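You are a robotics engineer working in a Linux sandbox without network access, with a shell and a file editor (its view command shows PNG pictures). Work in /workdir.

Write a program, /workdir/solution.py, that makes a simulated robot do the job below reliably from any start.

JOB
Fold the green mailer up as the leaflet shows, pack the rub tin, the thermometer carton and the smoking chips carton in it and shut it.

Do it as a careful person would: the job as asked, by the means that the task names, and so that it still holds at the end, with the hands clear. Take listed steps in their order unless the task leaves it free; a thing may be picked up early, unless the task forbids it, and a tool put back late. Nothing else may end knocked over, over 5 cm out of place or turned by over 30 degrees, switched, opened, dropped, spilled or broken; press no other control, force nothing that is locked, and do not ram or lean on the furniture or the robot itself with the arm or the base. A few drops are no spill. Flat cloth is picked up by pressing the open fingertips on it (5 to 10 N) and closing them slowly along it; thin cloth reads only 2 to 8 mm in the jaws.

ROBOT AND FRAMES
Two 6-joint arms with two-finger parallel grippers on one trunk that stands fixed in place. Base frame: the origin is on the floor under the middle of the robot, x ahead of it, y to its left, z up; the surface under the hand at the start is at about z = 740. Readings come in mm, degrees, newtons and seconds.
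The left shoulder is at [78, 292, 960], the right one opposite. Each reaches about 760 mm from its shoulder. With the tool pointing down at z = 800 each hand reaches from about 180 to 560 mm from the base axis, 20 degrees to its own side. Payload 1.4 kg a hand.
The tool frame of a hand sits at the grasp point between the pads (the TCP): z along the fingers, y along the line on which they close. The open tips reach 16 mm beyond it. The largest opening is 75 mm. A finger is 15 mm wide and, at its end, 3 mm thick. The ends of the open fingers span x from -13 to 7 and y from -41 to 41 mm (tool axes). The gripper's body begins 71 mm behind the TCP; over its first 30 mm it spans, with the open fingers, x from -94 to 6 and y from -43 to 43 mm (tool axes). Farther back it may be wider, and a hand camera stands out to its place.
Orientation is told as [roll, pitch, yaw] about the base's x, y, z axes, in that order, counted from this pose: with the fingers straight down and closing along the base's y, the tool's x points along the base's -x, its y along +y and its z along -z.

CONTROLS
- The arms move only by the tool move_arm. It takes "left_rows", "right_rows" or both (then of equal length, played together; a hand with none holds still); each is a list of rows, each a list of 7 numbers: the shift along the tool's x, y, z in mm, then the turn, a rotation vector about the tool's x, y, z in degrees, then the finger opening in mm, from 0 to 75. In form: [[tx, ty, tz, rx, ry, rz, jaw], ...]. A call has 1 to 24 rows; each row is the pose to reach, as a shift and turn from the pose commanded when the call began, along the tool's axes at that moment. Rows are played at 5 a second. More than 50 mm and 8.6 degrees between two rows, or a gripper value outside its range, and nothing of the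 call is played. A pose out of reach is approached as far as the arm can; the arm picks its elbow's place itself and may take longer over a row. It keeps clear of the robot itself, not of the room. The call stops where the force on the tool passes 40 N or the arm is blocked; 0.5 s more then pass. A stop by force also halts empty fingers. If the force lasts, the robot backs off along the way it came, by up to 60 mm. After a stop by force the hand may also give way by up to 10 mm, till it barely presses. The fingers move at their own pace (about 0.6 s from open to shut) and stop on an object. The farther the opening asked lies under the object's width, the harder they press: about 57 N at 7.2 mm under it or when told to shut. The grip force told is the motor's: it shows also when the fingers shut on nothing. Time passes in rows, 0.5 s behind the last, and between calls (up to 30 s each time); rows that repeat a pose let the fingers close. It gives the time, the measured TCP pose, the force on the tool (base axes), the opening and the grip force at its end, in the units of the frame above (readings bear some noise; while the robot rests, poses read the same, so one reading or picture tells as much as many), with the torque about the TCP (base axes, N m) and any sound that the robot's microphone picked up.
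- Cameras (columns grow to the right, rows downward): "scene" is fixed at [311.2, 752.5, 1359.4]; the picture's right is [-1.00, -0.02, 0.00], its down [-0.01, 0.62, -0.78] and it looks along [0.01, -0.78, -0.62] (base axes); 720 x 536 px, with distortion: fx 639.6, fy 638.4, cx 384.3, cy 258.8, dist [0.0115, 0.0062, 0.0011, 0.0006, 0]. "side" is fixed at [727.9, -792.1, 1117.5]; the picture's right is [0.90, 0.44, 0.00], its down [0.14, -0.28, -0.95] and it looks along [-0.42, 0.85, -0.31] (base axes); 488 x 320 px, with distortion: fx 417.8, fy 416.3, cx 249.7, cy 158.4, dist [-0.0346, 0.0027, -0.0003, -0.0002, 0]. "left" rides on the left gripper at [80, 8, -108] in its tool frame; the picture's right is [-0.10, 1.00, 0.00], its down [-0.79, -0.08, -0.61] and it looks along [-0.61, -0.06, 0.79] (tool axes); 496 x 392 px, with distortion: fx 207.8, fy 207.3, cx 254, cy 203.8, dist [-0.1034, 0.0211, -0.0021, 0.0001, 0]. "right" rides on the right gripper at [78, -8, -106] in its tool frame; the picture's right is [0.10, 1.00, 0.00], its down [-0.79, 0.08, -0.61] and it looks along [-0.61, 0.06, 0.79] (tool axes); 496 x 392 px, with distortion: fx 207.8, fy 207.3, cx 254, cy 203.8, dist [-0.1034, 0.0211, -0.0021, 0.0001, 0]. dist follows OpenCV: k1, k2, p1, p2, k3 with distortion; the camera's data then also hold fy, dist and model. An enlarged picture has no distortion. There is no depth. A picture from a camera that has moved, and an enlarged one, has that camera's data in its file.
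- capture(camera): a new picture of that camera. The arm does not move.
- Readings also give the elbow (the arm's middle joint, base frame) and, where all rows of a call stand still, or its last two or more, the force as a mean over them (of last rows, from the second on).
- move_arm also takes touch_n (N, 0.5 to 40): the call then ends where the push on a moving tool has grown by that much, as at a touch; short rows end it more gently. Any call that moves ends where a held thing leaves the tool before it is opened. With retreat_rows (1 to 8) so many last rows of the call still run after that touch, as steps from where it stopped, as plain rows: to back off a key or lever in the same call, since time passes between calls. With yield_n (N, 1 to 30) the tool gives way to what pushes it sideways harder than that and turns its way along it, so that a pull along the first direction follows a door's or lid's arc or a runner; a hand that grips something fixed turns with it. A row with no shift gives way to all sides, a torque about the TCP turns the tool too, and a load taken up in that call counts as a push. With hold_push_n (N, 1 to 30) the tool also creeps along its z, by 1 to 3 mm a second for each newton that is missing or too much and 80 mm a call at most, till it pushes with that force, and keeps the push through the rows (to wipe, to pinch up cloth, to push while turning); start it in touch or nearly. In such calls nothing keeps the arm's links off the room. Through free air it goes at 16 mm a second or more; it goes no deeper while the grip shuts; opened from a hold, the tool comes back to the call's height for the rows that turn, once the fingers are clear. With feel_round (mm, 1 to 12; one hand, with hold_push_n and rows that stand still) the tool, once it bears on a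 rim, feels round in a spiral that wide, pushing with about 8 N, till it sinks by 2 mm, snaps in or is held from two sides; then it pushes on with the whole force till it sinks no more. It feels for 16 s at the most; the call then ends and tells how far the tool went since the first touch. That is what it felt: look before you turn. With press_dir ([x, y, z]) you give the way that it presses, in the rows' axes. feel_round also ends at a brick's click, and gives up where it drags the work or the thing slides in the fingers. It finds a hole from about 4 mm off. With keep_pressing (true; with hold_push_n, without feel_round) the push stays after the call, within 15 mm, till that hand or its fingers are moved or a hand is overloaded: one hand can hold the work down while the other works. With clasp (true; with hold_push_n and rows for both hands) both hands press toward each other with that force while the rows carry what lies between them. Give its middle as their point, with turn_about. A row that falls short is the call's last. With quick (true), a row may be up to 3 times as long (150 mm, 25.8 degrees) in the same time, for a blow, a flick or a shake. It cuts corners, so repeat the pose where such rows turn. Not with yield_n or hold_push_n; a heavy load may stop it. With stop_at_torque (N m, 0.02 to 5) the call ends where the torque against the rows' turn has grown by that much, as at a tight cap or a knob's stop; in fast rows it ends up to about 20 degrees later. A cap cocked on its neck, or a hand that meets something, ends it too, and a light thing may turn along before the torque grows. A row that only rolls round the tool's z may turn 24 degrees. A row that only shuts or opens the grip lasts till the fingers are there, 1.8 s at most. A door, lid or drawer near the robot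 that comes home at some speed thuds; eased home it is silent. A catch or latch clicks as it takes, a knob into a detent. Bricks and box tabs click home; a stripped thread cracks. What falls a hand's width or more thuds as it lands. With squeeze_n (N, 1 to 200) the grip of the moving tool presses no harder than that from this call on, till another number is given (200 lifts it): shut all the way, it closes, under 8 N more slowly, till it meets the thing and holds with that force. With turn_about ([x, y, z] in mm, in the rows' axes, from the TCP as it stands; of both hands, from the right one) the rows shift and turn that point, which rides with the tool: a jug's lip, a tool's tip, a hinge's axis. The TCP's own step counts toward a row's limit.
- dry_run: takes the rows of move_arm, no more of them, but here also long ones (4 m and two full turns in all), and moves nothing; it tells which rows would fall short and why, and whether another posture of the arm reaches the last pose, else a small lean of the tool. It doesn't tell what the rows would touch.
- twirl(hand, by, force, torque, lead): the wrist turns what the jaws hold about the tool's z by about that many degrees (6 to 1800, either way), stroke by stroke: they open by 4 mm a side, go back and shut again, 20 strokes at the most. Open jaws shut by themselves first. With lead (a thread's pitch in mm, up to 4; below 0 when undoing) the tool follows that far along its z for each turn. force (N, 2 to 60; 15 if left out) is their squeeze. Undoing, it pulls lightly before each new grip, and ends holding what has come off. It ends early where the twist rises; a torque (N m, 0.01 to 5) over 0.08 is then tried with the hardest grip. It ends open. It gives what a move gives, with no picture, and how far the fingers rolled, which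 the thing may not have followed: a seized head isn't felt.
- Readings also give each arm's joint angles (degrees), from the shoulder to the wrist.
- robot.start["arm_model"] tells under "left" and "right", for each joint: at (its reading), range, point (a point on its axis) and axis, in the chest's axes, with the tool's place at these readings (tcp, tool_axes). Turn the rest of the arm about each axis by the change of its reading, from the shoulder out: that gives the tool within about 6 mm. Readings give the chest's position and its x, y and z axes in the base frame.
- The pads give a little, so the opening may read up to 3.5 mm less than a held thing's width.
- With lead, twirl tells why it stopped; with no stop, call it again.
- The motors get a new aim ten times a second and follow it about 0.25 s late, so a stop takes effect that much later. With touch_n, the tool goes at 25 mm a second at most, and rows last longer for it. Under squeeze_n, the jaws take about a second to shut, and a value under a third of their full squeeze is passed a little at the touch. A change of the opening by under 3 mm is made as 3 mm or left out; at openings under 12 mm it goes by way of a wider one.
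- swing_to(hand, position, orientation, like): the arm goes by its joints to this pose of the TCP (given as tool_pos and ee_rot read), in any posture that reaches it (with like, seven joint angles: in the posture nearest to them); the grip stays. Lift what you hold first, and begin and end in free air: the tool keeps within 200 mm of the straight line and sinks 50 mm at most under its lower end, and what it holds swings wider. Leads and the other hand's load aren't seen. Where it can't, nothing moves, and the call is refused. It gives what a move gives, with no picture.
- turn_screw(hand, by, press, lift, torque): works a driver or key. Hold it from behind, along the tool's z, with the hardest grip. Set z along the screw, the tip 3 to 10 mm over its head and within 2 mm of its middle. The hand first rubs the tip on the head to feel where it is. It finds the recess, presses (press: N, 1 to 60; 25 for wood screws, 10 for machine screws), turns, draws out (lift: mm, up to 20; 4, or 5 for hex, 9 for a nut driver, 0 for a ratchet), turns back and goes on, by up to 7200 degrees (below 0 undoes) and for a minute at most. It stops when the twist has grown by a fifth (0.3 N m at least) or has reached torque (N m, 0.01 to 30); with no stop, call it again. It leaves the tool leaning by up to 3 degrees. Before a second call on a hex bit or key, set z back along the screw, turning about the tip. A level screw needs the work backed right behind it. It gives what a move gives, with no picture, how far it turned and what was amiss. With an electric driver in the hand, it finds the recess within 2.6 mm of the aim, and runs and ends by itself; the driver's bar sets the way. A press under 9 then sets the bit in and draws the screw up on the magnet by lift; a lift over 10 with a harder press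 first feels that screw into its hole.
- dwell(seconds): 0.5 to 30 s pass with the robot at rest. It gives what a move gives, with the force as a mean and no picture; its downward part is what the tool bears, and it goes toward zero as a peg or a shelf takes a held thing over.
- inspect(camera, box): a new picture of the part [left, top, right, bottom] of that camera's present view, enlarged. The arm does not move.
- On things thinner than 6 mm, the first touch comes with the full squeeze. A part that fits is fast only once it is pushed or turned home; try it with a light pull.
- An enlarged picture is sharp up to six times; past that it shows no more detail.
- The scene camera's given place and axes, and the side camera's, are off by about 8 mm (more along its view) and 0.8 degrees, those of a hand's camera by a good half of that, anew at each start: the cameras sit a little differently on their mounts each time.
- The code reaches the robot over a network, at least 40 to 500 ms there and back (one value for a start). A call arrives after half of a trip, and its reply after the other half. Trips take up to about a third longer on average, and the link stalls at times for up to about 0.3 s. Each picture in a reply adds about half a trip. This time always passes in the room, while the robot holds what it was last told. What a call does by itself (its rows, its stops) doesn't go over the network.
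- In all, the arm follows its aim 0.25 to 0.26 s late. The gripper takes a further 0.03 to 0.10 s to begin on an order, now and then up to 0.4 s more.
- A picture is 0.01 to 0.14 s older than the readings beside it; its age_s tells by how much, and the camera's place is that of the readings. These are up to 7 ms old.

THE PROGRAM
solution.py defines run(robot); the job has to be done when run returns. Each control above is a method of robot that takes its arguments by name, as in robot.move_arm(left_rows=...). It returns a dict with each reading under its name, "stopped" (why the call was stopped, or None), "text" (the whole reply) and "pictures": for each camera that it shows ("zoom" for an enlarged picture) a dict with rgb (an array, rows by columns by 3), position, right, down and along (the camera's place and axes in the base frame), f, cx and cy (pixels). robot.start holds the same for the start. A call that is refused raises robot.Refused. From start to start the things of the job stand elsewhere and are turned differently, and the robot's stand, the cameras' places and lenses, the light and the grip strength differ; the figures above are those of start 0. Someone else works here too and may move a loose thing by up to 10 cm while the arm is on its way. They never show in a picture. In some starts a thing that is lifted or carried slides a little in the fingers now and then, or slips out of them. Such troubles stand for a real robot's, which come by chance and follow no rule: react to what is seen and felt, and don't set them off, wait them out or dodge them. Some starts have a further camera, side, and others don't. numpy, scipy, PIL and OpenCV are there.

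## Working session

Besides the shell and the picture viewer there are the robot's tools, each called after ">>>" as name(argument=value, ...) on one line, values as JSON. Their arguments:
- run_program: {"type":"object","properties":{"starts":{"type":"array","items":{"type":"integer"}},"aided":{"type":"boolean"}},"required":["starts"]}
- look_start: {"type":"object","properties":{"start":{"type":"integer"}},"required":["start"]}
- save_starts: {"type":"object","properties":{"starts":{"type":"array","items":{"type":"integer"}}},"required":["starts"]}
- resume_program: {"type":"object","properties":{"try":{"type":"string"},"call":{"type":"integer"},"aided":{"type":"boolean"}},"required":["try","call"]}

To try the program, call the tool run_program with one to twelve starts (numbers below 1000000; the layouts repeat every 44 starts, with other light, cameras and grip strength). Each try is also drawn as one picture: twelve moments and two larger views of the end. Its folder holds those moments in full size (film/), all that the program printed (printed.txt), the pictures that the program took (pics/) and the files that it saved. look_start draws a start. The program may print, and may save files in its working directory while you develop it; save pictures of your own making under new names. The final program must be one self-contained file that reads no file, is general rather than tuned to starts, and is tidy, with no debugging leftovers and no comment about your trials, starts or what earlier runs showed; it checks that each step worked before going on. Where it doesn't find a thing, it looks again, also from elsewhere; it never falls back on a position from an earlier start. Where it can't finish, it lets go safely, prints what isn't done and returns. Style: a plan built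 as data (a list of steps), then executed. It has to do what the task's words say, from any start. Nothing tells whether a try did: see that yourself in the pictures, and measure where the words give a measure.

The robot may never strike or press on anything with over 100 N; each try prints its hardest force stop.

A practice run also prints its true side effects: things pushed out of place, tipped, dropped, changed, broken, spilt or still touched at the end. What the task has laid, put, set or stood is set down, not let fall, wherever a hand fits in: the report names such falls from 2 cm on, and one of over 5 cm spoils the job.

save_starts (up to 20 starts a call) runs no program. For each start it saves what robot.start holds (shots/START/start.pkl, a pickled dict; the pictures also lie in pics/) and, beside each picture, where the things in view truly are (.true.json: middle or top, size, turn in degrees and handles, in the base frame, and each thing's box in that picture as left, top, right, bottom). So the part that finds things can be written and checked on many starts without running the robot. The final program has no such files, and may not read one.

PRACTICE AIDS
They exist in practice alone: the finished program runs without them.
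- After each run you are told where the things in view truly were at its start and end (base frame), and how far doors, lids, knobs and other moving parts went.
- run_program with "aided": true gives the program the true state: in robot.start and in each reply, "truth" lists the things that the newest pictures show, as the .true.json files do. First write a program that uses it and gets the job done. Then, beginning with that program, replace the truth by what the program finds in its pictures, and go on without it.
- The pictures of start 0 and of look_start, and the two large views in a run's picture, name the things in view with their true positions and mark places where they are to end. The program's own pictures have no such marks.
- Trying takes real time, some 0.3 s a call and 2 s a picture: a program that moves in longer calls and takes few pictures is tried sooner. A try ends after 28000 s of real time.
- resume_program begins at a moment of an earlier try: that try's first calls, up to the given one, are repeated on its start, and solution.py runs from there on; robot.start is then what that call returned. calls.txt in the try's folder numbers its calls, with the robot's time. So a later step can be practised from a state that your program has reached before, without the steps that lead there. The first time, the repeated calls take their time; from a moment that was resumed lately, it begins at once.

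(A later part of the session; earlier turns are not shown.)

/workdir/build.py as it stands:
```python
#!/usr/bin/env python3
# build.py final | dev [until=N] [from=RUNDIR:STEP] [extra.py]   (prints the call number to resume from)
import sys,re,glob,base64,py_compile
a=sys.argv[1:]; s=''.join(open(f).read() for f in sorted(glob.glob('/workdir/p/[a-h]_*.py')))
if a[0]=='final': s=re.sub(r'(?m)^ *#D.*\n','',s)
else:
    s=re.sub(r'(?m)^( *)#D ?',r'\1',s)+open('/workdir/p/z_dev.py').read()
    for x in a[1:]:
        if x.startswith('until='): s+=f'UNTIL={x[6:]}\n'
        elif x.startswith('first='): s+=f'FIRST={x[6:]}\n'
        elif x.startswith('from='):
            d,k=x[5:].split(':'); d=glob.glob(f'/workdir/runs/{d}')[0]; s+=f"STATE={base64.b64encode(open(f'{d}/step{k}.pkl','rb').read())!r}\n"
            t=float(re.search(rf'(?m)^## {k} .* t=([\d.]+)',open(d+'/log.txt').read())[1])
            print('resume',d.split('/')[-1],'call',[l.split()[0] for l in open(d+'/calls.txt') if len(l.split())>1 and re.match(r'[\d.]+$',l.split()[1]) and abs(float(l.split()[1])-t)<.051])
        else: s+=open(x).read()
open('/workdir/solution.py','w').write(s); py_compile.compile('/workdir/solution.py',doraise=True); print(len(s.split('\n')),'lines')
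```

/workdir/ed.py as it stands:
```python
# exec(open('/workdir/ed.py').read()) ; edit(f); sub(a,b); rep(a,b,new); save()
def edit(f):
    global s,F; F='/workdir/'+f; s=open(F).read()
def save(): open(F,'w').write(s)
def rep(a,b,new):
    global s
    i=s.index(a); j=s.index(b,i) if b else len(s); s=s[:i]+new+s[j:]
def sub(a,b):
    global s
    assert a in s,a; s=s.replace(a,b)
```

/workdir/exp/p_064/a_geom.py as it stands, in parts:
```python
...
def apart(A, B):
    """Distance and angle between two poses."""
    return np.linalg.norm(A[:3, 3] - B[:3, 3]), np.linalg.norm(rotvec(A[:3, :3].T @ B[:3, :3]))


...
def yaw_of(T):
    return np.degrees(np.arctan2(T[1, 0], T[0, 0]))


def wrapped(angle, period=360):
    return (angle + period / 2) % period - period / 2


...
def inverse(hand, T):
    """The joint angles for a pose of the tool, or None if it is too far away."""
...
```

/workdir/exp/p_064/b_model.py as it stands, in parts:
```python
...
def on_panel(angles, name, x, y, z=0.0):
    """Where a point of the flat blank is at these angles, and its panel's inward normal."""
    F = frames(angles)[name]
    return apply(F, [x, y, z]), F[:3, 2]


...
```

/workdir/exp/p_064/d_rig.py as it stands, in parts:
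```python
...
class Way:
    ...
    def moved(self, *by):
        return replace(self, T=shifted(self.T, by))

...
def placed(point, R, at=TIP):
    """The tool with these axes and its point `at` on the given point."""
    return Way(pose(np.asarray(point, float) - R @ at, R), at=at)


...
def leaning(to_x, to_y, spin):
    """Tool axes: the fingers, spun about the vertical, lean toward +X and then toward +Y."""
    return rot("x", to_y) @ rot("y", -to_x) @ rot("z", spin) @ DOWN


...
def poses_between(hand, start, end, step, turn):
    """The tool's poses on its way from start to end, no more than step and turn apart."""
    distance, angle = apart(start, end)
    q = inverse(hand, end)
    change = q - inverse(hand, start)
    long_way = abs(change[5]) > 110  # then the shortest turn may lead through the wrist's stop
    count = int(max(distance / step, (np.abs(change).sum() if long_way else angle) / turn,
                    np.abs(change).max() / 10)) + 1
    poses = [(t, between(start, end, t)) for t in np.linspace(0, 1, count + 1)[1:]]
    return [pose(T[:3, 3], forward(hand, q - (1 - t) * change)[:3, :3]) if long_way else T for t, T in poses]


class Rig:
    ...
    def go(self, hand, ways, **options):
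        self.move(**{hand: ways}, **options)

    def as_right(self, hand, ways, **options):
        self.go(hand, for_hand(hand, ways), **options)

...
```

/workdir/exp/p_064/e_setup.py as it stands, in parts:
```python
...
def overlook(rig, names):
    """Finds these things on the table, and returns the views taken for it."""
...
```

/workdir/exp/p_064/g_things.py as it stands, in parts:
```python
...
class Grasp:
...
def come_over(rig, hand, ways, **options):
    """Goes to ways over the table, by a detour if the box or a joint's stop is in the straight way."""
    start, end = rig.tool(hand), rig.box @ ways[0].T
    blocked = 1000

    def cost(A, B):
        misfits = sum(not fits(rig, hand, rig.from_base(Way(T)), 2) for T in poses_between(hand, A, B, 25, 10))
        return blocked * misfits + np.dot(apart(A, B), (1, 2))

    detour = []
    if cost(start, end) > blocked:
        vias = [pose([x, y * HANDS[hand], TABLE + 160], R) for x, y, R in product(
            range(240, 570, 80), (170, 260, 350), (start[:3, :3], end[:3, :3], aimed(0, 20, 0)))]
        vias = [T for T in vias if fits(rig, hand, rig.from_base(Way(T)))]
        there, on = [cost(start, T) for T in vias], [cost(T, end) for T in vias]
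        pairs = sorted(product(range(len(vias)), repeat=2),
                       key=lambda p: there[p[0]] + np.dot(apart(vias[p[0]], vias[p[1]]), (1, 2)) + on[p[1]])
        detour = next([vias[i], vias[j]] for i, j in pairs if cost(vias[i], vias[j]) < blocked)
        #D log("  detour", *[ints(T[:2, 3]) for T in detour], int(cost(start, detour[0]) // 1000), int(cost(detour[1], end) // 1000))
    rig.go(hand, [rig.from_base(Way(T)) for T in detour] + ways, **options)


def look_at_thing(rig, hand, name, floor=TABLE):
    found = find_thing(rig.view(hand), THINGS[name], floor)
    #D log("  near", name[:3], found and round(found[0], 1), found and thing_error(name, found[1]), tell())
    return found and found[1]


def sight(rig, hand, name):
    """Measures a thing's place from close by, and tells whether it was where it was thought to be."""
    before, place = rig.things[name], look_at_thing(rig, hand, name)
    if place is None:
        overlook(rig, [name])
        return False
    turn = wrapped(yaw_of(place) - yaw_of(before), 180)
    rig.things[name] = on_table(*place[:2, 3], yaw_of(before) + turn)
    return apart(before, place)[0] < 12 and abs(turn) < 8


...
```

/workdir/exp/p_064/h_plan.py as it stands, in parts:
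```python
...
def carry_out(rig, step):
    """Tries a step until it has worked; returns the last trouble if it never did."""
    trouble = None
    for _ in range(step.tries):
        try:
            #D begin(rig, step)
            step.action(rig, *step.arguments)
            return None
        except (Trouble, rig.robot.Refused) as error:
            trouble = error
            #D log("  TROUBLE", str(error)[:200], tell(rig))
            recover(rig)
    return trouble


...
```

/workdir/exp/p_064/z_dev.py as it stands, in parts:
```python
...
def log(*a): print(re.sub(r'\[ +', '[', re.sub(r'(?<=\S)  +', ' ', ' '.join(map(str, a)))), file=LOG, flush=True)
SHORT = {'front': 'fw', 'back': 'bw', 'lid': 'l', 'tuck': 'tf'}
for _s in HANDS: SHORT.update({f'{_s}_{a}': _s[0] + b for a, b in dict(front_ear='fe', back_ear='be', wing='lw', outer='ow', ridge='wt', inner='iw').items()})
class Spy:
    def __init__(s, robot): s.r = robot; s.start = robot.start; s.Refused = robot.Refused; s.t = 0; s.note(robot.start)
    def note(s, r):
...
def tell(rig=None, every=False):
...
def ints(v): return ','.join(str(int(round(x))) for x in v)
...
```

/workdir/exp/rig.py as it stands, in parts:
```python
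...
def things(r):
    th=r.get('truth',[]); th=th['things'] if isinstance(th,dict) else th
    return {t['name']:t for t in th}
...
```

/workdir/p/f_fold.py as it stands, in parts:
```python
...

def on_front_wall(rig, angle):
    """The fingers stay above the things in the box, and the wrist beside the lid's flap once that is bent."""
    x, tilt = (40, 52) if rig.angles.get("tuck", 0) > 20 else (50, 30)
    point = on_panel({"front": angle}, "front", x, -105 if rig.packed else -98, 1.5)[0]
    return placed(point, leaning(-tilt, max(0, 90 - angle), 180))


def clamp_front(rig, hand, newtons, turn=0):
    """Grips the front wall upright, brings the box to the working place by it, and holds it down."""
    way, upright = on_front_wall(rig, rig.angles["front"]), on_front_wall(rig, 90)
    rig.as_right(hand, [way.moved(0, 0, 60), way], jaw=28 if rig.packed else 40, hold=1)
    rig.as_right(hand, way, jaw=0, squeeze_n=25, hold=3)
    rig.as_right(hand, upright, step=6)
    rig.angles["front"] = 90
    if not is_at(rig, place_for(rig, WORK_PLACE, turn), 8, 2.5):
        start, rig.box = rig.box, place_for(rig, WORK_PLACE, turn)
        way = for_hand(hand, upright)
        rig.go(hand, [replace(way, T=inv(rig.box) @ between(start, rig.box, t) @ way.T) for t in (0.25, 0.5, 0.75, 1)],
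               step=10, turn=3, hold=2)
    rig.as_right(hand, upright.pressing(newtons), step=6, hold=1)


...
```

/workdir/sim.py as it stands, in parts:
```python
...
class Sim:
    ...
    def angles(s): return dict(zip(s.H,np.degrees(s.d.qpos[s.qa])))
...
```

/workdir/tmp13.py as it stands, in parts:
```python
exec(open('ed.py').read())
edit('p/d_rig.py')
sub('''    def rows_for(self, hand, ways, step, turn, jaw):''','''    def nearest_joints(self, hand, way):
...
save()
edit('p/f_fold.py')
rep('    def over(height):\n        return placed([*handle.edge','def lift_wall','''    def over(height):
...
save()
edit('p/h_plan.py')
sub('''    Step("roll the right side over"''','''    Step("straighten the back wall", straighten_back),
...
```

```bash
cd /workdir && python3 - <<'E'
exec(open('/workdir/ed.py').read())
edit('p/g_things.py')
rep('''    before, place = rig.things[name], look_at_thing(rig, hand, name)''','''    turn = wrapped(yaw_of(place) - yaw_of(before), 180)''','''    before, place = rig.things[name], look_at_thing(rig, hand, name)
    if place is None:
        rig.go(hand, rig.goal[hand].moved(0, 0, 50), hold=3)
        place = look_at_thing(rig, hand, name)
    if place is None or apart(before, place)[0] > 130:
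        overlook(rig, [name])
        return False
''')
sub('''        detour = next([vias[i], vias[j]] for i, j in pairs if cost(vias[i], vias[j]) < blocked)
        #D log("  detour", *[ints(T[:2, 3]) for T in detour], int(cost(start, detour[0]) // 1000), int(cost(detour[1], end) // 1000))
''','''        detour = next(([vias[i], vias[j]] for i, j in pairs if cost(vias[i], vias[j]) < blocked), [])
        #D if detour: log("  detour", *[ints(T[:2, 3]) for T in detour], int(cost(start, detour[0]) // 1000), int(cost(detour[1], end) // 1000))
''')
save()
edit('p/d_rig.py')
sub('''    q = inverse(hand, end)
    change = q - inverse(hand, start)
''','''    first, q = inverse(hand, start), inverse(hand, end)
    change = np.zeros(6) if first is None or q is None else q - first
''')
save()
edit('p/h_plan.py')
sub('''        except (Trouble, rig.robot.Refused) as error:
            trouble = error
            #D log("  TROUBLE", str(error)[:200], tell(rig))
''','''        except Exception as error:
            trouble = error
            #D log("  TROUBLE", str(error)[:200] if isinstance(error, Trouble) else "CRASH " + traceback.format_exc()[-700:], tell(rig))
''')
save()
edit('p/f_fold.py')
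rep('def on_front_wall','''    rig.as_right(hand, way, jaw=0, squeeze_n=25, hold=3)''','''def on_front_wall(rig, angle, lean=0):
    """The fingers stay above the things in the box, and the wrist beside the lid's flap once that is bent."""
    x, tilt = (40, 52) if rig.angles.get("tuck", 0) > 20 else (50, 30)
    point = on_panel({"front": angle}, "front", x, -105 if rig.packed else -98, 1.5)[0]
    return placed(point, leaning(-tilt, max(lean, 90 - angle), 180))


def clamp_front(rig, hand, newtons, turn=0):
    """Grips the front wall upright, brings the box to the working place by it, and holds it down."""
    way, upright = on_front_wall(rig, rig.angles["front"]), on_front_wall(rig, 90)
    shy = on_front_wall(rig, rig.angles["front"], lean=9)  # the wrist comes down in front of the lid, not on it
    rig.as_right(hand, [shy.moved(0, 0, 60), shy, way], jaw=28 if rig.packed else 40, hold=1)
''')
save()
E
grep -n "on_front_wall" p/*.py; cat p/g_lid.py
```

```text
p/f_fold.py:351:def on_front_wall(rig, angle, lean=0):
p/f_fold.py:360:    way, upright = on_front_wall(rig, rig.angles["front"]), on_front_wall(rig, 90)
p/f_fold.py:361:    shy = on_front_wall(rig, rig.angles["front"], lean=9)  # the wrist comes down in front of the lid, not on it
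# ---------------------------------------------------------------- the lid

def look_at_lid(rig, guesses=({},), **free):
    park(rig, *HANDS)
    rig.look(*HANDS, *rig.fixed, guesses=guesses, slack=(12, 4), **{"back": 2, "lid": 4, "tuck": 4, **free})


def bend_tuck(rig):
    """Gives the lid's front flap a first bend. Bent more, it would no longer hold the lid shut."""
    look_at_lid(rig, ({}, {"tuck": 45}), tuck=8)
    if rig.angles["tuck"] > 38:
        return
    centre_box(rig)
    angles = dict(rig.angles)

    def at(tuck, newtons=0.0, back_off=0.0):
        back, lid = keyed(tuck, [(0, angles["back"], angles["lid"]), (60, 86, -2)])
        way = on_flap({"back": back, "lid": lid, "tuck": tuck}, "tuck", 48, 262.2, 14).moved(back_off, 0, 0)
        return replace(way, force=newtons * np.array([0, 0.35, -1]))

    start = angles["tuck"]
    rig.as_right("left", [at(start, back_off=55), at(start)], jaw=40, hold=1)
    rig.as_right("left", at(start), jaw=0, squeeze_n=25, hold=3)
    rig.as_right("left", [at(a, np.interp(a, [0, 15], [2, 5])) for a in np.linspace(start, 98, 14)], hold=1)
    rig.wait(25)
    #D trace(rig, "bent", "left")
    rig.as_right("left", [at(a, np.interp(a, [55, 98], [0, 5])) for a in np.linspace(98, 55, 7)])
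    rig.as_right("left", at(55), jaw=40, hold=2)
    rig.as_right("left", at(55, back_off=55))
    rig.angles["tuck"] = 52
    look_at_lid(rig, ({}, {"tuck": 30}, {"tuck": 10}), tuck=8)
    if rig.angles["tuck"] <= 38:
        raise Trouble("the lid's flap did not take the bend")


WINGS = [f"{hand}_wing" for hand in HANDS]


def astride_wing(angles, wing, push=0.0, gap=0.0):
    """One finger on the wing's outer face; the other comes up behind the lid as the wing folds over."""
    point, normal = on_panel({**angles, "right_wing": wing}, "right_wing", 125, 168)
    point = point - (1.5 + gap) * normal
    lid = frames(angles)["lid"]
    height = apply(inv(lid), point)[2]
    jaw = np.clip(height + np.interp(wing, [90, 120, 170], [12, 3, -2]), 7, 58) if wing >= 90 else 56
    R = lid[:3, :3] @ rot("x", -90) @ aimed(180, 78, 180)
    way = placed(point, R, np.array([0.5, -np.sign(R[1, 1]) * (jaw / 2 + 1.6), 17]))
    return replace(way, force=np.array([-push, 0, -0.3 * push]), jaw=jaw)


def twist_wings(rig, peak, rest, slant):
    """Grips both of the lid's wings, so that the box stays where it is, bends them to peak and follows them back."""
    angles = dict(rig.angles)

    def at(share, end=peak, back_off=0.0):
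        """Each hand, this share of the way from its wing's present angle to the end."""
        shapes = [{**angles, "right_wing": max(-2, angles[wing]) * (1 - share) + end * share} for wing in WINGS]
        return {hand: for_hand(hand, on_flap(shape, "right_wing", 122, 176, slant, back_off))
                for hand, shape in zip(HANDS, shapes)}

    def through(ways, newtons):
        rig.move(**{hand: [way[hand].pressing(newtons) for way in ways] for hand in HANDS}, hold=1)

    rig.move(**at(0, back_off=60), jaw=40)
    rig.move(**at(0), hold=1)
    rig.move(**at(0), jaw=0, squeeze_n=20, hold=3)
    through([at(share) for share in np.linspace(0, 1, 14)], 1)
    #D trace(rig, "bent", *HANDS)
    through([at(1, end) for end in np.linspace(peak, rest, 7)], 0)
    rig.move(**at(1, rest), jaw=30, hold=2)
    rig.move(**at(1, rest, 50))
    rig.angles.update(dict.fromkeys(WINGS, rest))
    look_at_lid(rig, ({}, *({wing: angles[wing]} for wing in WINGS)), back=4, **dict.fromkeys(WINGS, 8))


def spread_wings(rig):
    """Bends the wings a little backward, out of the way of the sides that are to swing up past them."""
    look_at_lid(rig, back=4, **dict.fromkeys(WINGS, 6))
    twist_wings(rig, -26, -6, 45)
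    if max(rig.angles[wing] for wing in WINGS) > 3:
        raise Trouble("a wing stays in the way of the sides")


def start_wings(rig):
    look_at_lid(rig, ({}, dict.fromkeys(WINGS, 45)), **dict.fromkeys(WINGS, 8))
    if min(rig.angles[wing] for wing in WINGS) < 28:
        centre_box(rig)
        twist_wings(rig, 91, 45, 18)
    if min(rig.angles[wing] for wing in WINGS) < 28:
        raise Trouble("a wing did not take the bend")


def finish_wings(rig):
    """Squeezes both wings over onto the lid; they spring back to a right angle."""
    for seconds in (3, 15, 30, None):
        look_at_lid(rig, ({}, dict.fromkeys(WINGS, 45), dict.fromkeys(WINGS, 85)), **dict.fromkeys(WINGS, 8))
        start = min(rig.angles[wing] for wing in WINGS)
        if start > 76:
            return
        if seconds is None:
            raise Trouble("the wings do not stay in")
        centre_box(rig)
        rig.both(astride_wing(rig.angles, start).moved(45, 0, 14), hold=3)
        rig.look(*HANDS, lid=4, **dict.fromkeys(WINGS, 6))
        angles = dict(rig.angles)
        rig.both(astride_wing(angles, start, gap=6), squeeze_n=15, hold=1)
        for first, last in ((start, 90), (90, 130), (130, 165)):
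            rig.both([astride_wing(angles, a, np.interp(a, [46, 90, 130, 150, 170], [0, 2.8, 3.5, 3, 0]))
                      for a in np.linspace(first, last, 6)], step=10, hold=2)
        rig.wait(seconds)
        #D trace(rig, "wings", *HANDS)
        rig.both([astride_wing(angles, a) for a in np.linspace(160, 90, 6)]
                 + [astride_wing(angles, 90).moved(70, 0, 21)], step=15)
        rig.angles.update(dict.fromkeys(WINGS, 88))


def on_tuck(angles, lid, tuck, lean, jaw):
    """The front finger on the flap's outer face, with the rear finger behind the lid."""
    point = on_panel({**angles, "lid": lid, "tuck": tuck}, "tuck", 0, 269.2)[0]
    R = leaning(-35, lean, 180)
    side = -np.sign(R[1, 1]) * (jaw / 2 + np.interp(lid + tuck, [70, 130], [2, 0]))
    return placed(point, R, np.array([5, side, 17.5])).opened(jaw)


def over_corner(angles, lid, depth, jaw):
    """The rear finger flat on the lid, this far from the flap's crease; the front finger holds the flap in."""
    point = on_panel({**angles, "lid": lid}, "lid", 0, 222.2 - depth)[0]
    R = leaning(-35, lid, 180)
    return placed(point, R, np.array([5, np.sign(R[1, 1]) * (jaw / 2 + 0.3), 17.5])).opened(jaw)


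def on_lid(angles, lid):
    """A fingertip of the left hand on the lid."""
    point = on_panel({**angles, "lid": lid}, "lid", -48, 192.2)[0]
    return placed(point + 2.5 * UP, leaning(25, 10, 0), TIP + 1.5 * UP)


def take_lid(rig):
    """Wedges the lid's corner between the right fingers, the flap bent in. Gives the depth of the grip."""
    angles = dict(rig.angles)
    lid, tuck = angles["lid"], angles["tuck"]
    near = on_tuck(angles, lid, tuck - 12, 16, 72)
    rig.go("right", [near.moved(110, 0, 35), near.moved(0, 3, 25), near], squeeze_n=15, hold=1)
    # stage: lid, flap, the hand's lean, push, its direction, opening
    keys = [(0, lid, tuck, 16, 0, -30, 72), (1, lid + 4, tuck + 15, 14, 2, -22, 72),
            (2, lid + 6, max(80, tuck + 20), 10, 3, -4, 68), (3, lid + 6, 104, 6, 3, 2, 60)]
    ways = []
    for stage in np.linspace(0, 3, 10):
        lid_now, tuck_now, lean, push, direction, jaw = keyed(stage, keys)
        c, s = cs(direction)
        ways.append(replace(on_tuck(angles, lid_now, tuck_now, lean, jaw), force=push * np.array([0, s, -c])))
    rig.go("right", ways, step=10, hold=2)
    #D trace(rig, "push", "right")
    depth = 16.5
    rig.go("right", over_corner(angles, lid + 7, depth - 4, 52).pressing(3), step=5)
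    for _ in range(4):
        way = over_corner(angles, lid + 7, depth, 45).pressing(3)
        rig.go("right", way, step=4, hold=2)
        _, y, z = apply(rig.now("right").T, way.at)
        lack = 22.5 - (99.7 - np.hypot(y - 51.5, z - 72.5))
        if abs(lack) < 1.5:
            break
        depth += np.clip(lack, -6, 6)
    rig.go("right", over_corner(angles, lid + 7, depth, 41).pressing(3), hold=2)
    #D trace(rig, f"wedge {depth:.0f}", "right")
    rig.angles.update(lid=lid + 7, tuck=120)
    return depth


def finger_on_lid(rig):
    way = on_lid(rig.angles, min(rig.angles["lid"], 90))
    rig.go("left", [way.moved(0, 0, 45), way.moved(0, 0, 6)], jaw=0, hold=1)
    rig.go("left", on_lid(rig.angles, np.clip(rig.angles["lid"], 61, 90)).pressing(4), step=4, hold=2)
    #D trace(rig, "second", "left")


def turn_lid_down(rig):
    """The right hand turns the lid till its flap is in the box, and hands it over to a left fingertip."""
    centre_box(rig)
    depth = take_lid(rig)
    rig.look("left", *rig.fixed, guesses=({}, {"lid": 28, "tuck": 85}, {"lid": 42, "tuck": 68}), lid=5, tuck=8)
    if rig.angles["tuck"] < 95:
        raise Trouble("the lid's flap slipped from the fingers")
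    for first, last in ((rig.angles["lid"], 33), (33, 55)):
        rig.go("right", [over_corner(rig.angles, a, depth, 41).pressing(np.interp(a, [10, 25], [3, 4]))
                         for a in np.linspace(first, last, 6)], step=8, hold=2)
        #D trace(rig, f"turn {last}", "right")
    rig.angles["lid"] = 60
    rig.look("left", *rig.fixed, slack=(10, 3), lid=6, tuck=8)
    finger_on_lid(rig)
    angles, lid = rig.angles, rig.angles["lid"]
    off = -2 * frames(angles)["lid"][:3, 2]
    rig.go("right", [over_corner(angles, lid, d, jaw).moved(*off) for d, jaw in ((14, 44), (4, 46), (-12, 46))],
           step=8, hold=1)
    #D trace(rig, "let go", "left")
    rig.go("right", over_corner(angles, lid, -12, 50).moved(60, -30, 50))
    park(rig, "right")


def shut_lid(rig):
    """The lid has no catch: it is held down till its crease has set, and then its flap holds it."""
    ajar = [{}, {"lid": 75, "tuck": 95}, *({"lid": lid, "tuck": 55} for lid in (5, 30, 55, 80))]
    look_at_lid(rig, ajar, lid=6, tuck=8, **dict.fromkeys(WINGS, 5))
    if rig.angles["lid"] < 60:
        turn_lid_down(rig)
    else:
        finger_on_lid(rig)
    for angle, newtons in ((75, 4), (86, 5), (90, 10)):
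        rig.go("left", on_lid(rig.angles, angle).pressing(newtons), step=6, hold=1)
    #D trace(rig, "pressed", "left")
    rig.wait(25)
    lift(rig, "left", up=90)
    rig.angles.update(lid=90, tuck=90)
    look_at_lid(rig, ajar, lid=8, tuck=8)
    if rig.angles["lid"] < 85:
        raise Trouble("the lid does not stay shut")
```

```bash
cd /workdir && ./build.py dev && python3 -c "import ast;ast.parse(open('solution.py').read())"
```

```text
2329 lines
```

>>> run_program(starts=[39,24,35,6,11,2], aided=true)

```text
start 39: the program ran to its end; ended at 1537 s after 753 calls; force stops 0; side effects: none; picture: runs/065_start39/film.png
truly, at the start (base frame, mm): green mailer middle [298.0, -99.0, 741.0], turned -70.0 degrees; rub tin middle [203.0, 327.0, 748.0], turned -116.0 degrees; green mailer inside top [302.0, -97.0, 743.0], turned -70.0 degrees; thermometer carton middle [269.0, -343.0, 748.0], turned -88.0 degrees; smoking chips carton middle [348.0, 167.0, 748.0], turned -97.0 degrees; green mailer right outer wall middle [342.0, -220.0, 741.0], turned to -0.0 degrees (shut 90.0, open 0.0); green mailer right wall top middle [355.0, -257.0, 741.0], turned to -0.0 degrees (shut 90.0, open 0.0); green mailer right back ear middle [417.0, -176.0, 741.0], turned to 0.0 degrees (shut 90.0, open 0.0); green mailer right front ear middle [256.0, -233.0, 741.0], turned to -0.0 degrees (shut 90.0, open 0.0); green mailer right inner wall middle [367.0, -292.0, 741.0], turned to -0.0 degrees (shut 90.0, open 0.0); green mailer left wall top middle [242.0, 60.0, 741.0], turned to -0.0 degrees (shut 90.0, open 0.0); green mailer left outer wall middle [255.0, 23.0, 741.0], turned to -0.0 degrees (shut 90.0, open 0.0); green mailer left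 inner wall middle [229.0, 95.0, 741.0], turned to -0.0 degrees (shut 90.0, open 0.0); green mailer left back ear middle [341.0, 36.0, 741.0], turned to 0.0 degrees (shut 90.0, open 0.0); green mailer back wall middle [380.0, -69.0, 741.0], turned to -0.0 degrees (shut 90.0, open 0.0); green mailer front wall middle [217.0, -128.0, 741.0], turned to 0.0 degrees (shut 90.0, open 0.0)
truly, at the end (base frame, mm): green mailer right wall top middle [444.0, -96.0, 813.0], turned to 79.6 degrees (shut 90.0, open 0.0); green mailer left wall top middle [440.0, 84.0, 813.0], turned to 79.7 degrees (shut 90.0, open 0.0); green mailer right outer wall middle [444.0, -99.0, 777.0], turned to 89.7 degrees (shut 90.0, open 0.0); green mailer right inner wall middle [443.0, -92.0, 779.0], turned to 99.7 degrees (shut 90.0, open 0.0); green mailer right lid wing middle [446.0, -86.0, 784.0], turned to 94.6 degrees (shut 90.0, open 0.0); green mailer left outer wall middle [440.0, 88.0, 777.0], turned to 89.7 degrees (shut 90.0, open 0.0); green mailer left inner wall middle [440.0, 81.0, 779.0], turned to 99.6 degrees (shut 90.0, open 0.0); green mailer lid middle [442.0, -6.0, 810.0], turned to 91.5 degrees (shut 90.0, open 0.0); green mailer front wall middle [390.0, -7.0, 777.0], turned to 89.3 degrees (shut 90.0, open 0.0); green mailer tuck flap middle [393.0, -7.0, 776.0], turned to 88.1 degrees (shut 90.0, open 0.0)
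truly, parts that move: green mailer right outer wall turns from 90 (shut) to 0 (open) degrees: -0 at the start, -0.9 to 90.4 on the way, 89.7 at the end; green mailer right wall top turns from 90 (shut) to 0 (open) degrees: -0 at the start, -0.1 to 98.8 on the way, 79.6 at the end; green mailer right back ear turns from 90 (shut) to 0 (open) degrees: 0 at the start, -67.4 to 172 on the way, 89.5 at the end; green mailer right front ear turns from 90 (shut) to 0 (open) degrees: -0 at the start, -63.7 to 163.8 on the way, 89.5 at the end; green mailer right inner wall turns from 90 (shut) to 0 (open) degrees: -0 at the start, -0 to 111 on the way, 99.7 at the end; green mailer left wall top turns from 90 (shut) to 0 (open) degrees: -0 at the start, -0.2 to 97.9 on the way, 79.7 at the end; green mailer left outer wall turns from 90 (shut) to 0 (open) degrees: -0 at the start, -2.8 to 90.4 on the way, 89.7 at the end; green mailer left inner wall turns from 90 (shut) to 0 (open) degrees: -0 at the start, -0 to 111 on the way, 99.6 at the end

start 24: the program ran to its end; ended at 1472 s after 837 calls; force stops 0; side effects: none; picture: runs/065_start24/film.png
truly, at the start (base frame, mm): green mailer middle [549.0, -114.0, 741.0], turned 69.0 degrees; rub tin middle [469.0, 206.0, 748.0], turned 4.0 degrees; green mailer inside top [546.0, -112.0, 743.0], turned 69.0 degrees; thermometer carton middle [534.0, -365.0, 748.0], turned -149.0 degrees; smoking chips carton middle [516.0, 309.0, 748.0], turned 35.0 degrees; green mailer left lid wing middle [351.0, -154.0, 741.0], turned to 0.0 degrees (shut 90.0, open 0.0); green mailer left back ear middle [429.0, -189.0, 741.0], turned to 0.0 degrees (shut 90.0, open 0.0); green mailer tuck flap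 middle [312.0, -24.0, 741.0], turned to -0.0 degrees (shut 90.0, open 0.0); green mailer lid middle [388.0, -53.0, 741.0], turned to -0.0 degrees (shut 90.0, open 0.0); green mailer back wall middle [468.0, -83.0, 741.0], turned to -0.0 degrees (shut 90.0, open 0.0); green mailer left outer wall middle [504.0, -234.0, 741.0], turned to -0.0 degrees (shut 90.0, open 0.0); green mailer left wall top middle [490.0, -271.0, 741.0], turned to -0.0 degrees (shut 90.0, open 0.0); green mailer left inner wall middle [476.0, -306.0, 741.0], turned to -0.0 degrees (shut 90.0, open 0.0); green mailer right lid wing middle [427.0, 48.0, 741.0], turned to 0.0 degrees (shut 90.0, open 0.0); green mailer right back ear middle [509.0, 22.0, 741.0], turned to 0.0 degrees (shut 90.0, open 0.0); green mailer left front ear middle [589.0, -250.0, 741.0], turned to -0.0 degrees (shut 90.0, open 0.0)
truly, at the end (base frame, mm): green mailer right wall top middle [478.0, -91.0, 813.0], turned to 79.5 degrees (shut 90.0, open 0.0); green mailer left wall top middle [457.0, 88.0, 813.0], turned to 79.6 degrees (shut 90.0, open 0.0); green mailer right outer wall middle [478.0, -95.0, 777.0], turned to 89.7 degrees (shut 90.0, open 0.0); green mailer right inner wall middle [477.0, -88.0, 779.0], turned to 99.8 degrees (shut 90.0, open 0.0); green mailer left outer wall middle [457.0, 91.0, 777.0], turned to 89.7 degrees (shut 90.0, open 0.0); green mailer left inner wall middle [458.0, 84.0, 779.0], turned to 99.7 degrees (shut 90.0, open 0.0); green mailer front wall middle [416.0, -8.0, 777.0], turned to 89.3 degrees (shut 90.0, open 0.0); green mailer lid middle [468.0, -2.0, 810.0], turned to 91.5 degrees (shut 90.0, open 0.0); green mailer tuck flap middle [419.0, -7.0, 776.0], turned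 to 88.1 degrees (shut 90.0, open 0.0); green mailer back wall middle [518.0, 4.0, 777.0], turned to 91.1 degrees (shut 90.0, open 0.0)
truly, parts that move: green mailer left lid wing turns from 90 (shut) to 0 (open) degrees: 0 at the start, -24.2 to 167.2 on the way, 94 at the end; green mailer left back ear turns from 90 (shut) to 0 (open) degrees: 0 at the start, -41.8 to 169.3 on the way, 89.5 at the end; green mailer tuck flap turns from 90 (shut) to 0 (open) degrees: -0 at the start, -5.1 to 114.7 on the way, 88.1 at the end; green mailer lid turns from 90 (shut) to 0 (open) degrees: -0 at the start, -2.8 to 91.5 on the way, 91.5 at the end; green mailer back wall turns from 90 (shut) to 0 (open) degrees: -0 at the start, -0 to 152.4 on the way, 91.1 at the end; green mailer left outer wall turns from 90 (shut) to 0 (open) degrees: -0 at the start, -0.8 to 90.4 on the way, 89.7 at the end; green mailer left wall top turns from 90 (shut) to 0 (open) degrees: -0 at the start, -0.3 to 98.9 on the way, 79.6 at the end; green mailer left inner wall turns from 90 (shut) to 0 (open) degrees: -0 at the start, -0 to 105.9 on the way, 99.7 at the end

start 35: the program ran to its end; ended at 1450 s after 821 calls; force stops 0; side effects: none; picture: runs/065_start35/film.png
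truly, at the start (base frame, mm): green mailer middle [547.0, -136.0, 741.0], turned 109.0 degrees; rub tin middle [639.0, 146.0, 748.0], turned 28.0 degrees; green mailer inside top [543.0, -137.0, 743.0], turned 109.0 degrees; thermometer carton middle [445.0, -385.0, 748.0], turned -22.0 degrees; smoking chips carton middle [404.0, 158.0, 748.0], turned 112.0 degrees; green mailer tuck flap middle [306.0, -218.0, 741.0], turned to -0.0 degrees (shut 90.0, open 0.0); green mailer lid middle [383.0, -192.0, 741.0], turned to -0.0 degrees (shut 90.0, open 0.0); green mailer left lid wing middle [419.0, -294.0, 741.0], turned to 0.0 degrees (shut 90.0, open 0.0); green mailer right lid wing middle [349.0, -89.0, 741.0], turned to 0.0 degrees (shut 90.0, open 0.0); green mailer back wall middle [464.0, -164.0, 741.0], turned to -0.0 degrees (shut 90.0, open 0.0); green mailer left back ear middle [502.0, -270.0, 741.0], turned to 0.0 degrees (shut 90.0, open 0.0); green mailer right back ear middle [429.0, -57.0, 741.0], turned to 0.0 degrees (shut 90.0, open 0.0); green mailer left outer wall middle [588.0, -258.0, 741.0], turned to -0.0 degrees (shut 90.0, open 0.0); control knob middle [545.0, 538.0, 756.0], turned -65.0 degrees; green mailer right outer wall middle [505.0, -14.0, 741.0], turned to -0.0 degrees (shut 90.0, open 0.0); green mailer left wall top middle [601.0, -295.0, 741.0], turned to -0.0 degrees (shut 90.0, open 0.0)
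truly, at the end (base frame, mm): green mailer left wall top middle [440.0, 88.0, 813.0], turned to 80.0 degrees (shut 90.0, open 0.0); green mailer right wall top middle [464.0, -91.0, 813.0], turned to 79.8 degrees (shut 90.0, open 0.0); green mailer left outer wall middle [440.0, 91.0, 777.0], turned to 89.7 degrees (shut 90.0, open 0.0); green mailer left inner wall middle [441.0, 84.0, 779.0], turned to 99.3 degrees (shut 90.0, open 0.0); green mailer right outer wall middle [464.0, -94.0, 777.0], turned to 89.7 degrees (shut 90.0, open 0.0); green mailer lid middle [452.0, -2.0, 810.0], turned to 91.5 degrees (shut 90.0, open 0.0); green mailer front wall middle [400.0, -9.0, 777.0], turned to 89.3 degrees (shut 90.0, open 0.0)
truly, parts that move: green mailer tuck flap turns from 90 (shut) to 0 (open) degrees: -0 at the start, -5.1 to 114.8 on the way, 88.1 at the end; green mailer lid turns from 90 (shut) to 0 (open) degrees: -0 at the start, -2.5 to 91.5 on the way, 91.5 at the end; green mailer left lid wing turns from 90 (shut) to 0 (open) degrees: 0 at the start, -23 to 163.7 on the way, 94.9 at the end; green mailer right lid wing turns from 90 (shut) to 0 (open) degrees: 0 at the start, -25.5 to 168 on the way, 95.8 at the end; green mailer back wall turns from 90 (shut) to 0 (open) degrees: -0 at the start, -0 to 154 on the way, 91.1 at the end; green mailer left back ear turns from 90 (shut) to 0 (open) degrees: 0 at the start, -47.6 to 165 on the way, 89.5 at the end; green mailer right back ear turns from 90 (shut) to 0 (open) degrees: 0 at the start, -47.6 to 172 on the way, 89.5 at the end; green mailer left outer wall turns from 90 (shut) to 0 (open) degrees: -0 at the start, -1.3 to 90.4 on the way, 89.7 at the end

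start 6: the program ran to its end; ended at 1537 s after 798 calls; force stops 0; side effects: none; picture: runs/065_start6/film.png
truly, at the start (base frame, mm): green mailer middle [299.0, -128.0, 741.0], turned -100.0 degrees; rub tin middle [225.0, 258.0, 748.0], turned 180.0 degrees; green mailer inside top [303.0, -129.0, 743.0], turned -100.0 degrees; thermometer carton middle [543.0, -355.0, 748.0], turned 59.0 degrees; smoking chips carton middle [447.0, 323.0, 748.0], turned -173.0 degrees; green mailer left inner wall middle [335.0, 74.0, 741.0], turned to -0.0 degrees (shut 90.0, open 0.0); green mailer left wall top middle [328.0, 37.0, 741.0], turned to -0.0 degrees (shut 90.0, open 0.0); green mailer left outer wall middle [322.0, -1.0, 741.0], turned to -0.0 degrees (shut 90.0, open 0.0); green mailer left front ear middle [235.0, -2.0, 741.0], turned to -0.0 degrees (shut 90.0, open 0.0); green mailer back wall middle [385.0, -144.0, 741.0], turned to -0.0 degrees (shut 90.0, open 0.0); green mailer front wall middle [214.0, -113.0, 741.0], turned to 0.0 degrees (shut 90.0, open 0.0); green mailer left back ear middle [403.0, -32.0, 741.0], turned to 0.0 degrees (shut 90.0, open 0.0); green mailer right outer wall middle [276.0, -255.0, 741.0], turned to -0.0 degrees (shut 90.0, open 0.0); green mailer right back ear middle [363.0, -254.0, 741.0], turned to 0.0 degrees (shut 90.0, open 0.0); green mailer right front ear middle [195.0, -224.0, 741.0], turned to -0.0 degrees (shut 90.0, open 0.0); green mailer lid middle [469.0, -159.0, 741.0], turned to -0.0 degrees (shut 90.0, open 0.0)
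truly, at the end (base frame, mm): green mailer right wall top middle [414.0, -103.0, 813.0], turned to 79.3 degrees (shut 90.0, open 0.0); green mailer left wall top middle [431.0, 77.0, 813.0], turned to 79.7 degrees (shut 90.0, open 0.0); green mailer right outer wall middle [414.0, -106.0, 777.0], turned to 89.7 degrees (shut 90.0, open 0.0); green mailer right lid wing middle [418.0, -92.0, 784.0], turned to 95.7 degrees (shut 90.0, open 0.0); green mailer left outer wall middle [431.0, 80.0, 777.0], turned to 89.7 degrees (shut 90.0, open 0.0); green mailer left inner wall middle [430.0, 73.0, 779.0], turned to 99.6 degrees (shut 90.0, open 0.0); green mailer lid middle [423.0, -13.0, 810.0], turned to 91.5 degrees (shut 90.0, open 0.0); green mailer front wall middle [371.0, -8.0, 777.0], turned to 89.3 degrees (shut 90.0, open 0.0); green mailer back wall middle [473.0, -17.0, 777.0], turned to 91.1 degrees (shut 90.0, open 0.0); control knob middle [445.0, 538.0, 756.0], turned -65.0 degrees; control knob middle [528.0, 538.0, 756.0], turned -130.0 degrees
truly, parts that move: green mailer left inner wall turns from 90 (shut) to 0 (open) degrees: -0 at the start, -0 to 109.7 on the way, 99.6 at the end; green mailer left wall top turns from 90 (shut) to 0 (open) degrees: -0 at the start, -0.3 to 99.1 on the way, 79.7 at the end; green mailer left outer wall turns from 90 (shut) to 0 (open) degrees: -0 at the start, -3.4 to 90.4 on the way, 89.7 at the end; green mailer left front ear turns from 90 (shut) to 0 (open) degrees: -0 at the start, -78.8 to 164.2 on the way, 89.5 at the end; green mailer back wall turns from 90 (shut) to 0 (open) degrees: -0 at the start, -0 to 155.9 on the way, 91.1 at the end; green mailer front wall turns from 90 (shut) to 0 (open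) degrees: 0 at the start, 0 to 163.3 on the way, 89.3 at the end; green mailer left back ear turns from 90 (shut) to 0 (open) degrees: 0 at the start, -54.1 to 162.7 on the way, 89.5 at the end; green mailer right outer wall turns from 90 (shut) to 0 (open) degrees: -0 at the start, -2.5 to 90.4 on the way, 89.7 at the end

start 11: the program ran to its end; ended at 1228 s after 753 calls; force stops 0; side effects: none; picture: runs/065_start11/film.png
truly, at the start (base frame, mm): green mailer middle [235.0, 30.0, 741.0], turned -94.0 degrees; rub tin middle [406.0, 345.0, 748.0], turned -54.0 degrees; green mailer inside top [239.0, 29.0, 743.0], turned -94.0 degrees; thermometer carton middle [414.0, -285.0, 748.0], turned 56.0 degrees; smoking chips carton middle [439.0, 199.0, 748.0], turned 132.0 degrees; green mailer right back ear middle [312.0, -89.0, 741.0], turned to 0.0 degrees (shut 90.0, open 0.0); green mailer right outer wall middle [226.0, -99.0, 741.0], turned to -0.0 degrees (shut 90.0, open 0.0); green mailer right wall top middle [223.0, -138.0, 741.0], turned to -0.0 degrees (shut 90.0, open 0.0); green mailer back wall middle [322.0, 23.0, 741.0], turned to -0.0 degrees (shut 90.0, open 0.0); green mailer right inner wall middle [220.0, -176.0, 741.0], turned to -0.0 degrees (shut 90.0, open 0.0); green mailer right front ear middle [141.0, -76.0, 741.0], turned to -0.0 degrees (shut 90.0, open 0.0); green mailer right lid wing middle [398.0, -91.0, 741.0], turned to 0.0 degrees (shut 90.0, open 0.0); green mailer front wall middle [149.0, 36.0, 741.0], turned to -0.0 degrees (shut 90.0, open 0.0); green mailer lid middle [407.0, 17.0, 741.0], turned to -0.0 degrees (shut 90.0, open 0.0); green mailer left inner wall middle [251.0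, 235.0, 741.0], turned to -0.0 degrees (shut 90.0, open 0.0); green mailer left wall top middle [248.0, 197.0, 741.0], turned to -0.0 degrees (shut 90.0, open 0.0)
truly, at the end (base frame, mm): green mailer right wall top middle [418.0, -91.0, 813.0], turned to 80.5 degrees (shut 90.0, open 0.0); green mailer left wall top middle [412.0, 89.0, 813.0], turned to 79.7 degrees (shut 90.0, open 0.0); green mailer right outer wall middle [418.0, -95.0, 777.0], turned to 89.7 degrees (shut 90.0, open 0.0); green mailer right lid wing middle [419.0, -81.0, 784.0], turned to 94.0 degrees (shut 90.0, open 0.0); green mailer right inner wall middle [417.0, -87.0, 779.0], turned to 98.8 degrees (shut 90.0, open 0.0); green mailer left outer wall middle [412.0, 92.0, 777.0], turned to 89.7 degrees (shut 90.0, open 0.0); green mailer left inner wall middle [412.0, 85.0, 779.0], turned to 99.6 degrees (shut 90.0, open 0.0); green mailer lid middle [415.0, -1.0, 810.0], turned to 91.5 degrees (shut 90.0, open 0.0); green mailer front wall middle [363.0, -3.0, 777.0], turned to 89.3 degrees (shut 90.0, open 0.0); green mailer tuck flap middle [366.0, -3.0, 776.0], turned to 88.1 degrees (shut 90.0, open 0.0); green mailer back wall middle [466.0, 0.0, 777.0], turned to 91.1 degrees (shut 90.0, open 0.0)
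truly, parts that move: green mailer right back ear turns from 90 (shut) to 0 (open) degrees: 0 at the start, -67 to 171.6 on the way, 89.5 at the end; green mailer right outer wall turns from 90 (shut) to 0 (open) degrees: -0 at the start, -2.3 to 90.4 on the way, 89.7 at the end; green mailer right wall top turns from 90 (shut) to 0 (open) degrees: -0 at the start, -0.1 to 98.8 on the way, 80.5 at the end; green mailer back wall turns from 90 (shut) to 0 (open) degrees: -0 at the start, -0 to 158.7 on the way, 91.1 at the end; green mailer right inner wall turns from 90 (shut) to 0 (open) degrees: -0 at the start, -0 to 107.8 on the way, 98.8 at the end; green mailer right front ear turns from 90 (shut) to 0 (open) degrees: -0 at the start, -36.6 to 163.9 on the way, 89.5 at the end; green mailer right lid wing turns from 90 (shut) to 0 (open) degrees: 0 at the start, -25.1 to 165.1 on the way, 94 at the end; green mailer front wall turns from 90 (shut) to 0 (open) degrees: -0 at the start, -0 to 151.1 on the way, 89.3 at the end

start 2: the program ran to its end; ended at 1406 s after 776 calls; force stops 0; side effects: none; picture: runs/065_start2/film.png
truly, at the start (base frame, mm): green mailer middle [379.0, -186.0, 741.0], turned -87.0 degrees; rub tin middle [635.0, 91.0, 748.0], turned 36.0 degrees; green mailer inside top [383.0, -186.0, 743.0], turned -87.0 degrees; thermometer carton middle [522.0, -478.0, 748.0], turned -112.0 degrees; smoking chips carton middle [507.0, 61.0, 748.0], turned -121.0 degrees; green mailer right front ear middle [299.0, -303.0, 741.0], turned to -0.0 degrees (shut 90.0, open 0.0); green mailer right outer wall middle [386.0, -315.0, 741.0], turned to -0.0 degrees (shut 90.0, open 0.0); green mailer right wall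 top middle [388.0, -353.0, 741.0], turned to -0.0 degrees (shut 90.0, open 0.0); green mailer right inner wall middle [390.0, -391.0, 741.0], turned to -0.0 degrees (shut 90.0, open 0.0); green mailer front wall middle [292.0, -191.0, 741.0], turned to 0.0 degrees (shut 90.0, open 0.0); green mailer right back ear middle [470.0, -294.0, 741.0], turned to 0.0 degrees (shut 90.0, open 0.0); green mailer back wall middle [466.0, -181.0, 741.0], turned to -0.0 degrees (shut 90.0, open 0.0); green mailer left front ear middle [287.0, -78.0, 741.0], turned to -0.0 degrees (shut 90.0, open 0.0); control knob middle [545.0, 488.0, 756.0], turned -65.0 degrees; green mailer right lid wing middle [556.0, -285.0, 741.0], turned to 0.0 degrees (shut 90.0, open 0.0); green mailer left outer wall middle [372.0, -57.0, 741.0], turned to -0.0 degrees (shut 90.0, open 0.0)
truly, at the end (base frame, mm): green mailer left wall top middle [450.0, 92.0, 813.0], turned to 80.8 degrees (shut 90.0, open 0.0); green mailer right wall top middle [470.0, -88.0, 813.0], turned to 80.0 degrees (shut 90.0, open 0.0); green mailer left outer wall middle [450.0, 95.0, 777.0], turned to 89.7 degrees (shut 90.0, open 0.0); green mailer left inner wall middle [451.0, 88.0, 779.0], turned to 98.5 degrees (shut 90.0, open 0.0); green mailer right outer wall middle [471.0, -91.0, 777.0], turned to 89.7 degrees (shut 90.0, open 0.0); green mailer right inner wall middle [470.0, -84.0, 779.0], turned to 99.4 degrees (shut 90.0, open 0.0); green mailer lid middle [461.0, 2.0, 810.0], turned to 91.5 degrees (shut 90.0, open 0.0); green mailer front wall middle [409.0, -4.0, 777.0], turned to 89.3 degrees (shut 90.0, open 0.0); control knob middle [545.0, 488.0, 756.0], turned -65.0 degrees
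truly, parts that move: green mailer right front ear turns from 90 (shut) to 0 (open) degrees: -0 at the start, -66.7 to 161.9 on the way, 89.5 at the end; green mailer right outer wall turns from 90 (shut) to 0 (open) degrees: -0 at the start, -0 to 90.5 on the way, 89.7 at the end; green mailer right wall top turns from 90 (shut) to 0 (open) degrees: -0 at the start, -0.1 to 98.9 on the way, 80 at the end; green mailer right inner wall turns from 90 (shut) to 0 (open) degrees: -0 at the start, -0.1 to 110.5 on the way, 99.4 at the end; green mailer front wall turns from 90 (shut) to 0 (open) degrees: 0 at the start, 0 to 160.2 on the way, 89.3 at the end; green mailer right back ear turns from 90 (shut) to 0 (open) degrees: 0 at the start, -53.6 to 171.9 on the way, 89.5 at the end; green mailer back wall turns from 90 (shut) to 0 (open) degrees: -0 at the start, -0 to 155.2 on the way, 91.1 at the end; green mailer left front ear turns from 90 (shut) to 0 (open) degrees: -0 at the start, -66.7 to 159.2 on the way, 89.5 at the end
```

```bash
cd /workdir; cp -r p exp/p_065; for d in runs/065_start*; do echo "== $d"; grep -h "TROUBLE\|STOP\|FAILED\|CRASH\|detour\|tilted\|settle\|None" $d/log.txt | cut -c1-150 | head -12; tail -1 $d/log.txt | cut -c1-330; done
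```

```text
== runs/065_start11
  STOP stopped in row 11 (left hand): the held thing left the tool; the commanded pose is now the measured one
  detour 320,-260 320,-260 0 1
  near smo None None {}
  near smo None None {}
  held None 10 {smo=252,355,788,91,0}
  detour 320,260 320,260 0 1
  detour 320,350 320,350 0 1
END 1228.1 {x=415 yaw=-88 rbe=90 row=90 rwt=80 bw=91 riw=99 rfe=90 rlw=94 fw=89 l=92 liw=100 lwt=80 lbe=90 low=90 llw=93 lfe=90 tf=88}
== runs/065_start2
  detour 320,-260 320,-260 0 0
  held None 10 {smo=349,373,785,-90,1}
  detour 320,260 320,260 0 1
  detour 320,260 320,260 0 0
  tilted left 2 -48,27,170
  tilted left 2 -48,27,170
END 1406.2 {x=460 y=2 yaw=-84 rfe=90 row=90 rwt=80 riw=99 fw=89 rbe=90 bw=91 lfe=90 rlw=96 low=90 lbe=90 liw=98 lwt=81 l=92 llw=94 tf=88}
== runs/065_start24
  detour 320,-260 320,-260 0 1
  detour 320,260 320,260 0 1
  held None 10 {rub=347,377,784,91,1}
  detour 320,260 320,260 0 1
  tilted left 2 -48,27,170
  tilted left 2 -48,27,170
  TROUBLE the lid's flap did not take the bend {}
  tilted left 2 -194,-41,271
  TROUBLE the lid's flap did not take the bend {}
  tilted left 2 -208,-66,273
END 1472.1 {x=468 y=-2 yaw=-84 llw=94 lbe=90 tf=88 l=92 bw=91 low=90 lwt=80 liw=100 rlw=96 rbe=90 lfe=90 row=90 fw=89 rfe=90 riw=100 rwt=80}
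== runs/065_start35
  detour 320,-260 320,-260 0 1
  held None 10 {smo=351,379,786,91,1}
  detour 320,260 320,260 0 1
  detour 320,260 320,260 0 0
  tilted left 2 -48,27,170
  tilted left 2 -48,27,170
  tilted right 2 179,56,144
  tilted right 2 161,28,132
END 1450.3 {x=452 y=-2 yaw=-82 tf=88 l=92 llw=95 rlw=96 bw=91 lbe=90 rbe=90 low=90 row=90 lwt=80 riw=100 rwt=80 rfe=90 liw=99 lfe=90 fw=89}
== runs/065_start39
  STOP stopped in row 11 (left hand): the held thing left the tool; the commanded pose is now the measured one
  detour 320,-260 320,-260 0 1
  held None 10 {smo=363,382,786,-90,1}
  detour 320,260 320,260 0 1
  detour 320,260 320,260 0 1
  tilted left 2 -48,27,170
  tilted left 2 -48,27,170
  STOP stopped in row 10 (right hand): the held thing left the tool; the commanded pose is now the measured one
END 1536.7 {x=442 y=-6 yaw=-89 row=90 rwt=80 rbe=90 rfe=90 riw=100 lwt=80 low=90 liw=100 lbe=90 bw=91 fw=89 rlw=95 llw=96 l=92 lfe=90 tf=88}
== runs/065_start6
  TROUBLE the right side did not lock {riw=109}
  tilted right 2 191,-39,270
  detour 320,-350 320,-350 0 1
  held None 10 {smo=366,363,786,-93,1}
  detour 320,260 320,260 0 1
  detour 320,260 320,260 0 1
  tilted left 4 -48,27,170
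  tilted left 4 -48,27,170
  tilted left 4 -161,25,130
  tilted left 2 -155,8,136
  STOP right hand out of reach, approached as far as the arm can: row 6 (row 6: the arm would meet the robot's body; short by 6.0 mm and 2.0 degrees)
  settle right 25.2 2.3
END 1537.4 {x=423 y=-13 yaw=-95 liw=100 lwt=80 low=90 lfe=90 bw=91 fw=89 lbe=90 row=90 rbe=90 rfe=90 l=92 rwt=79 riw=100 rlw=96 tf=88 llw=96}
```

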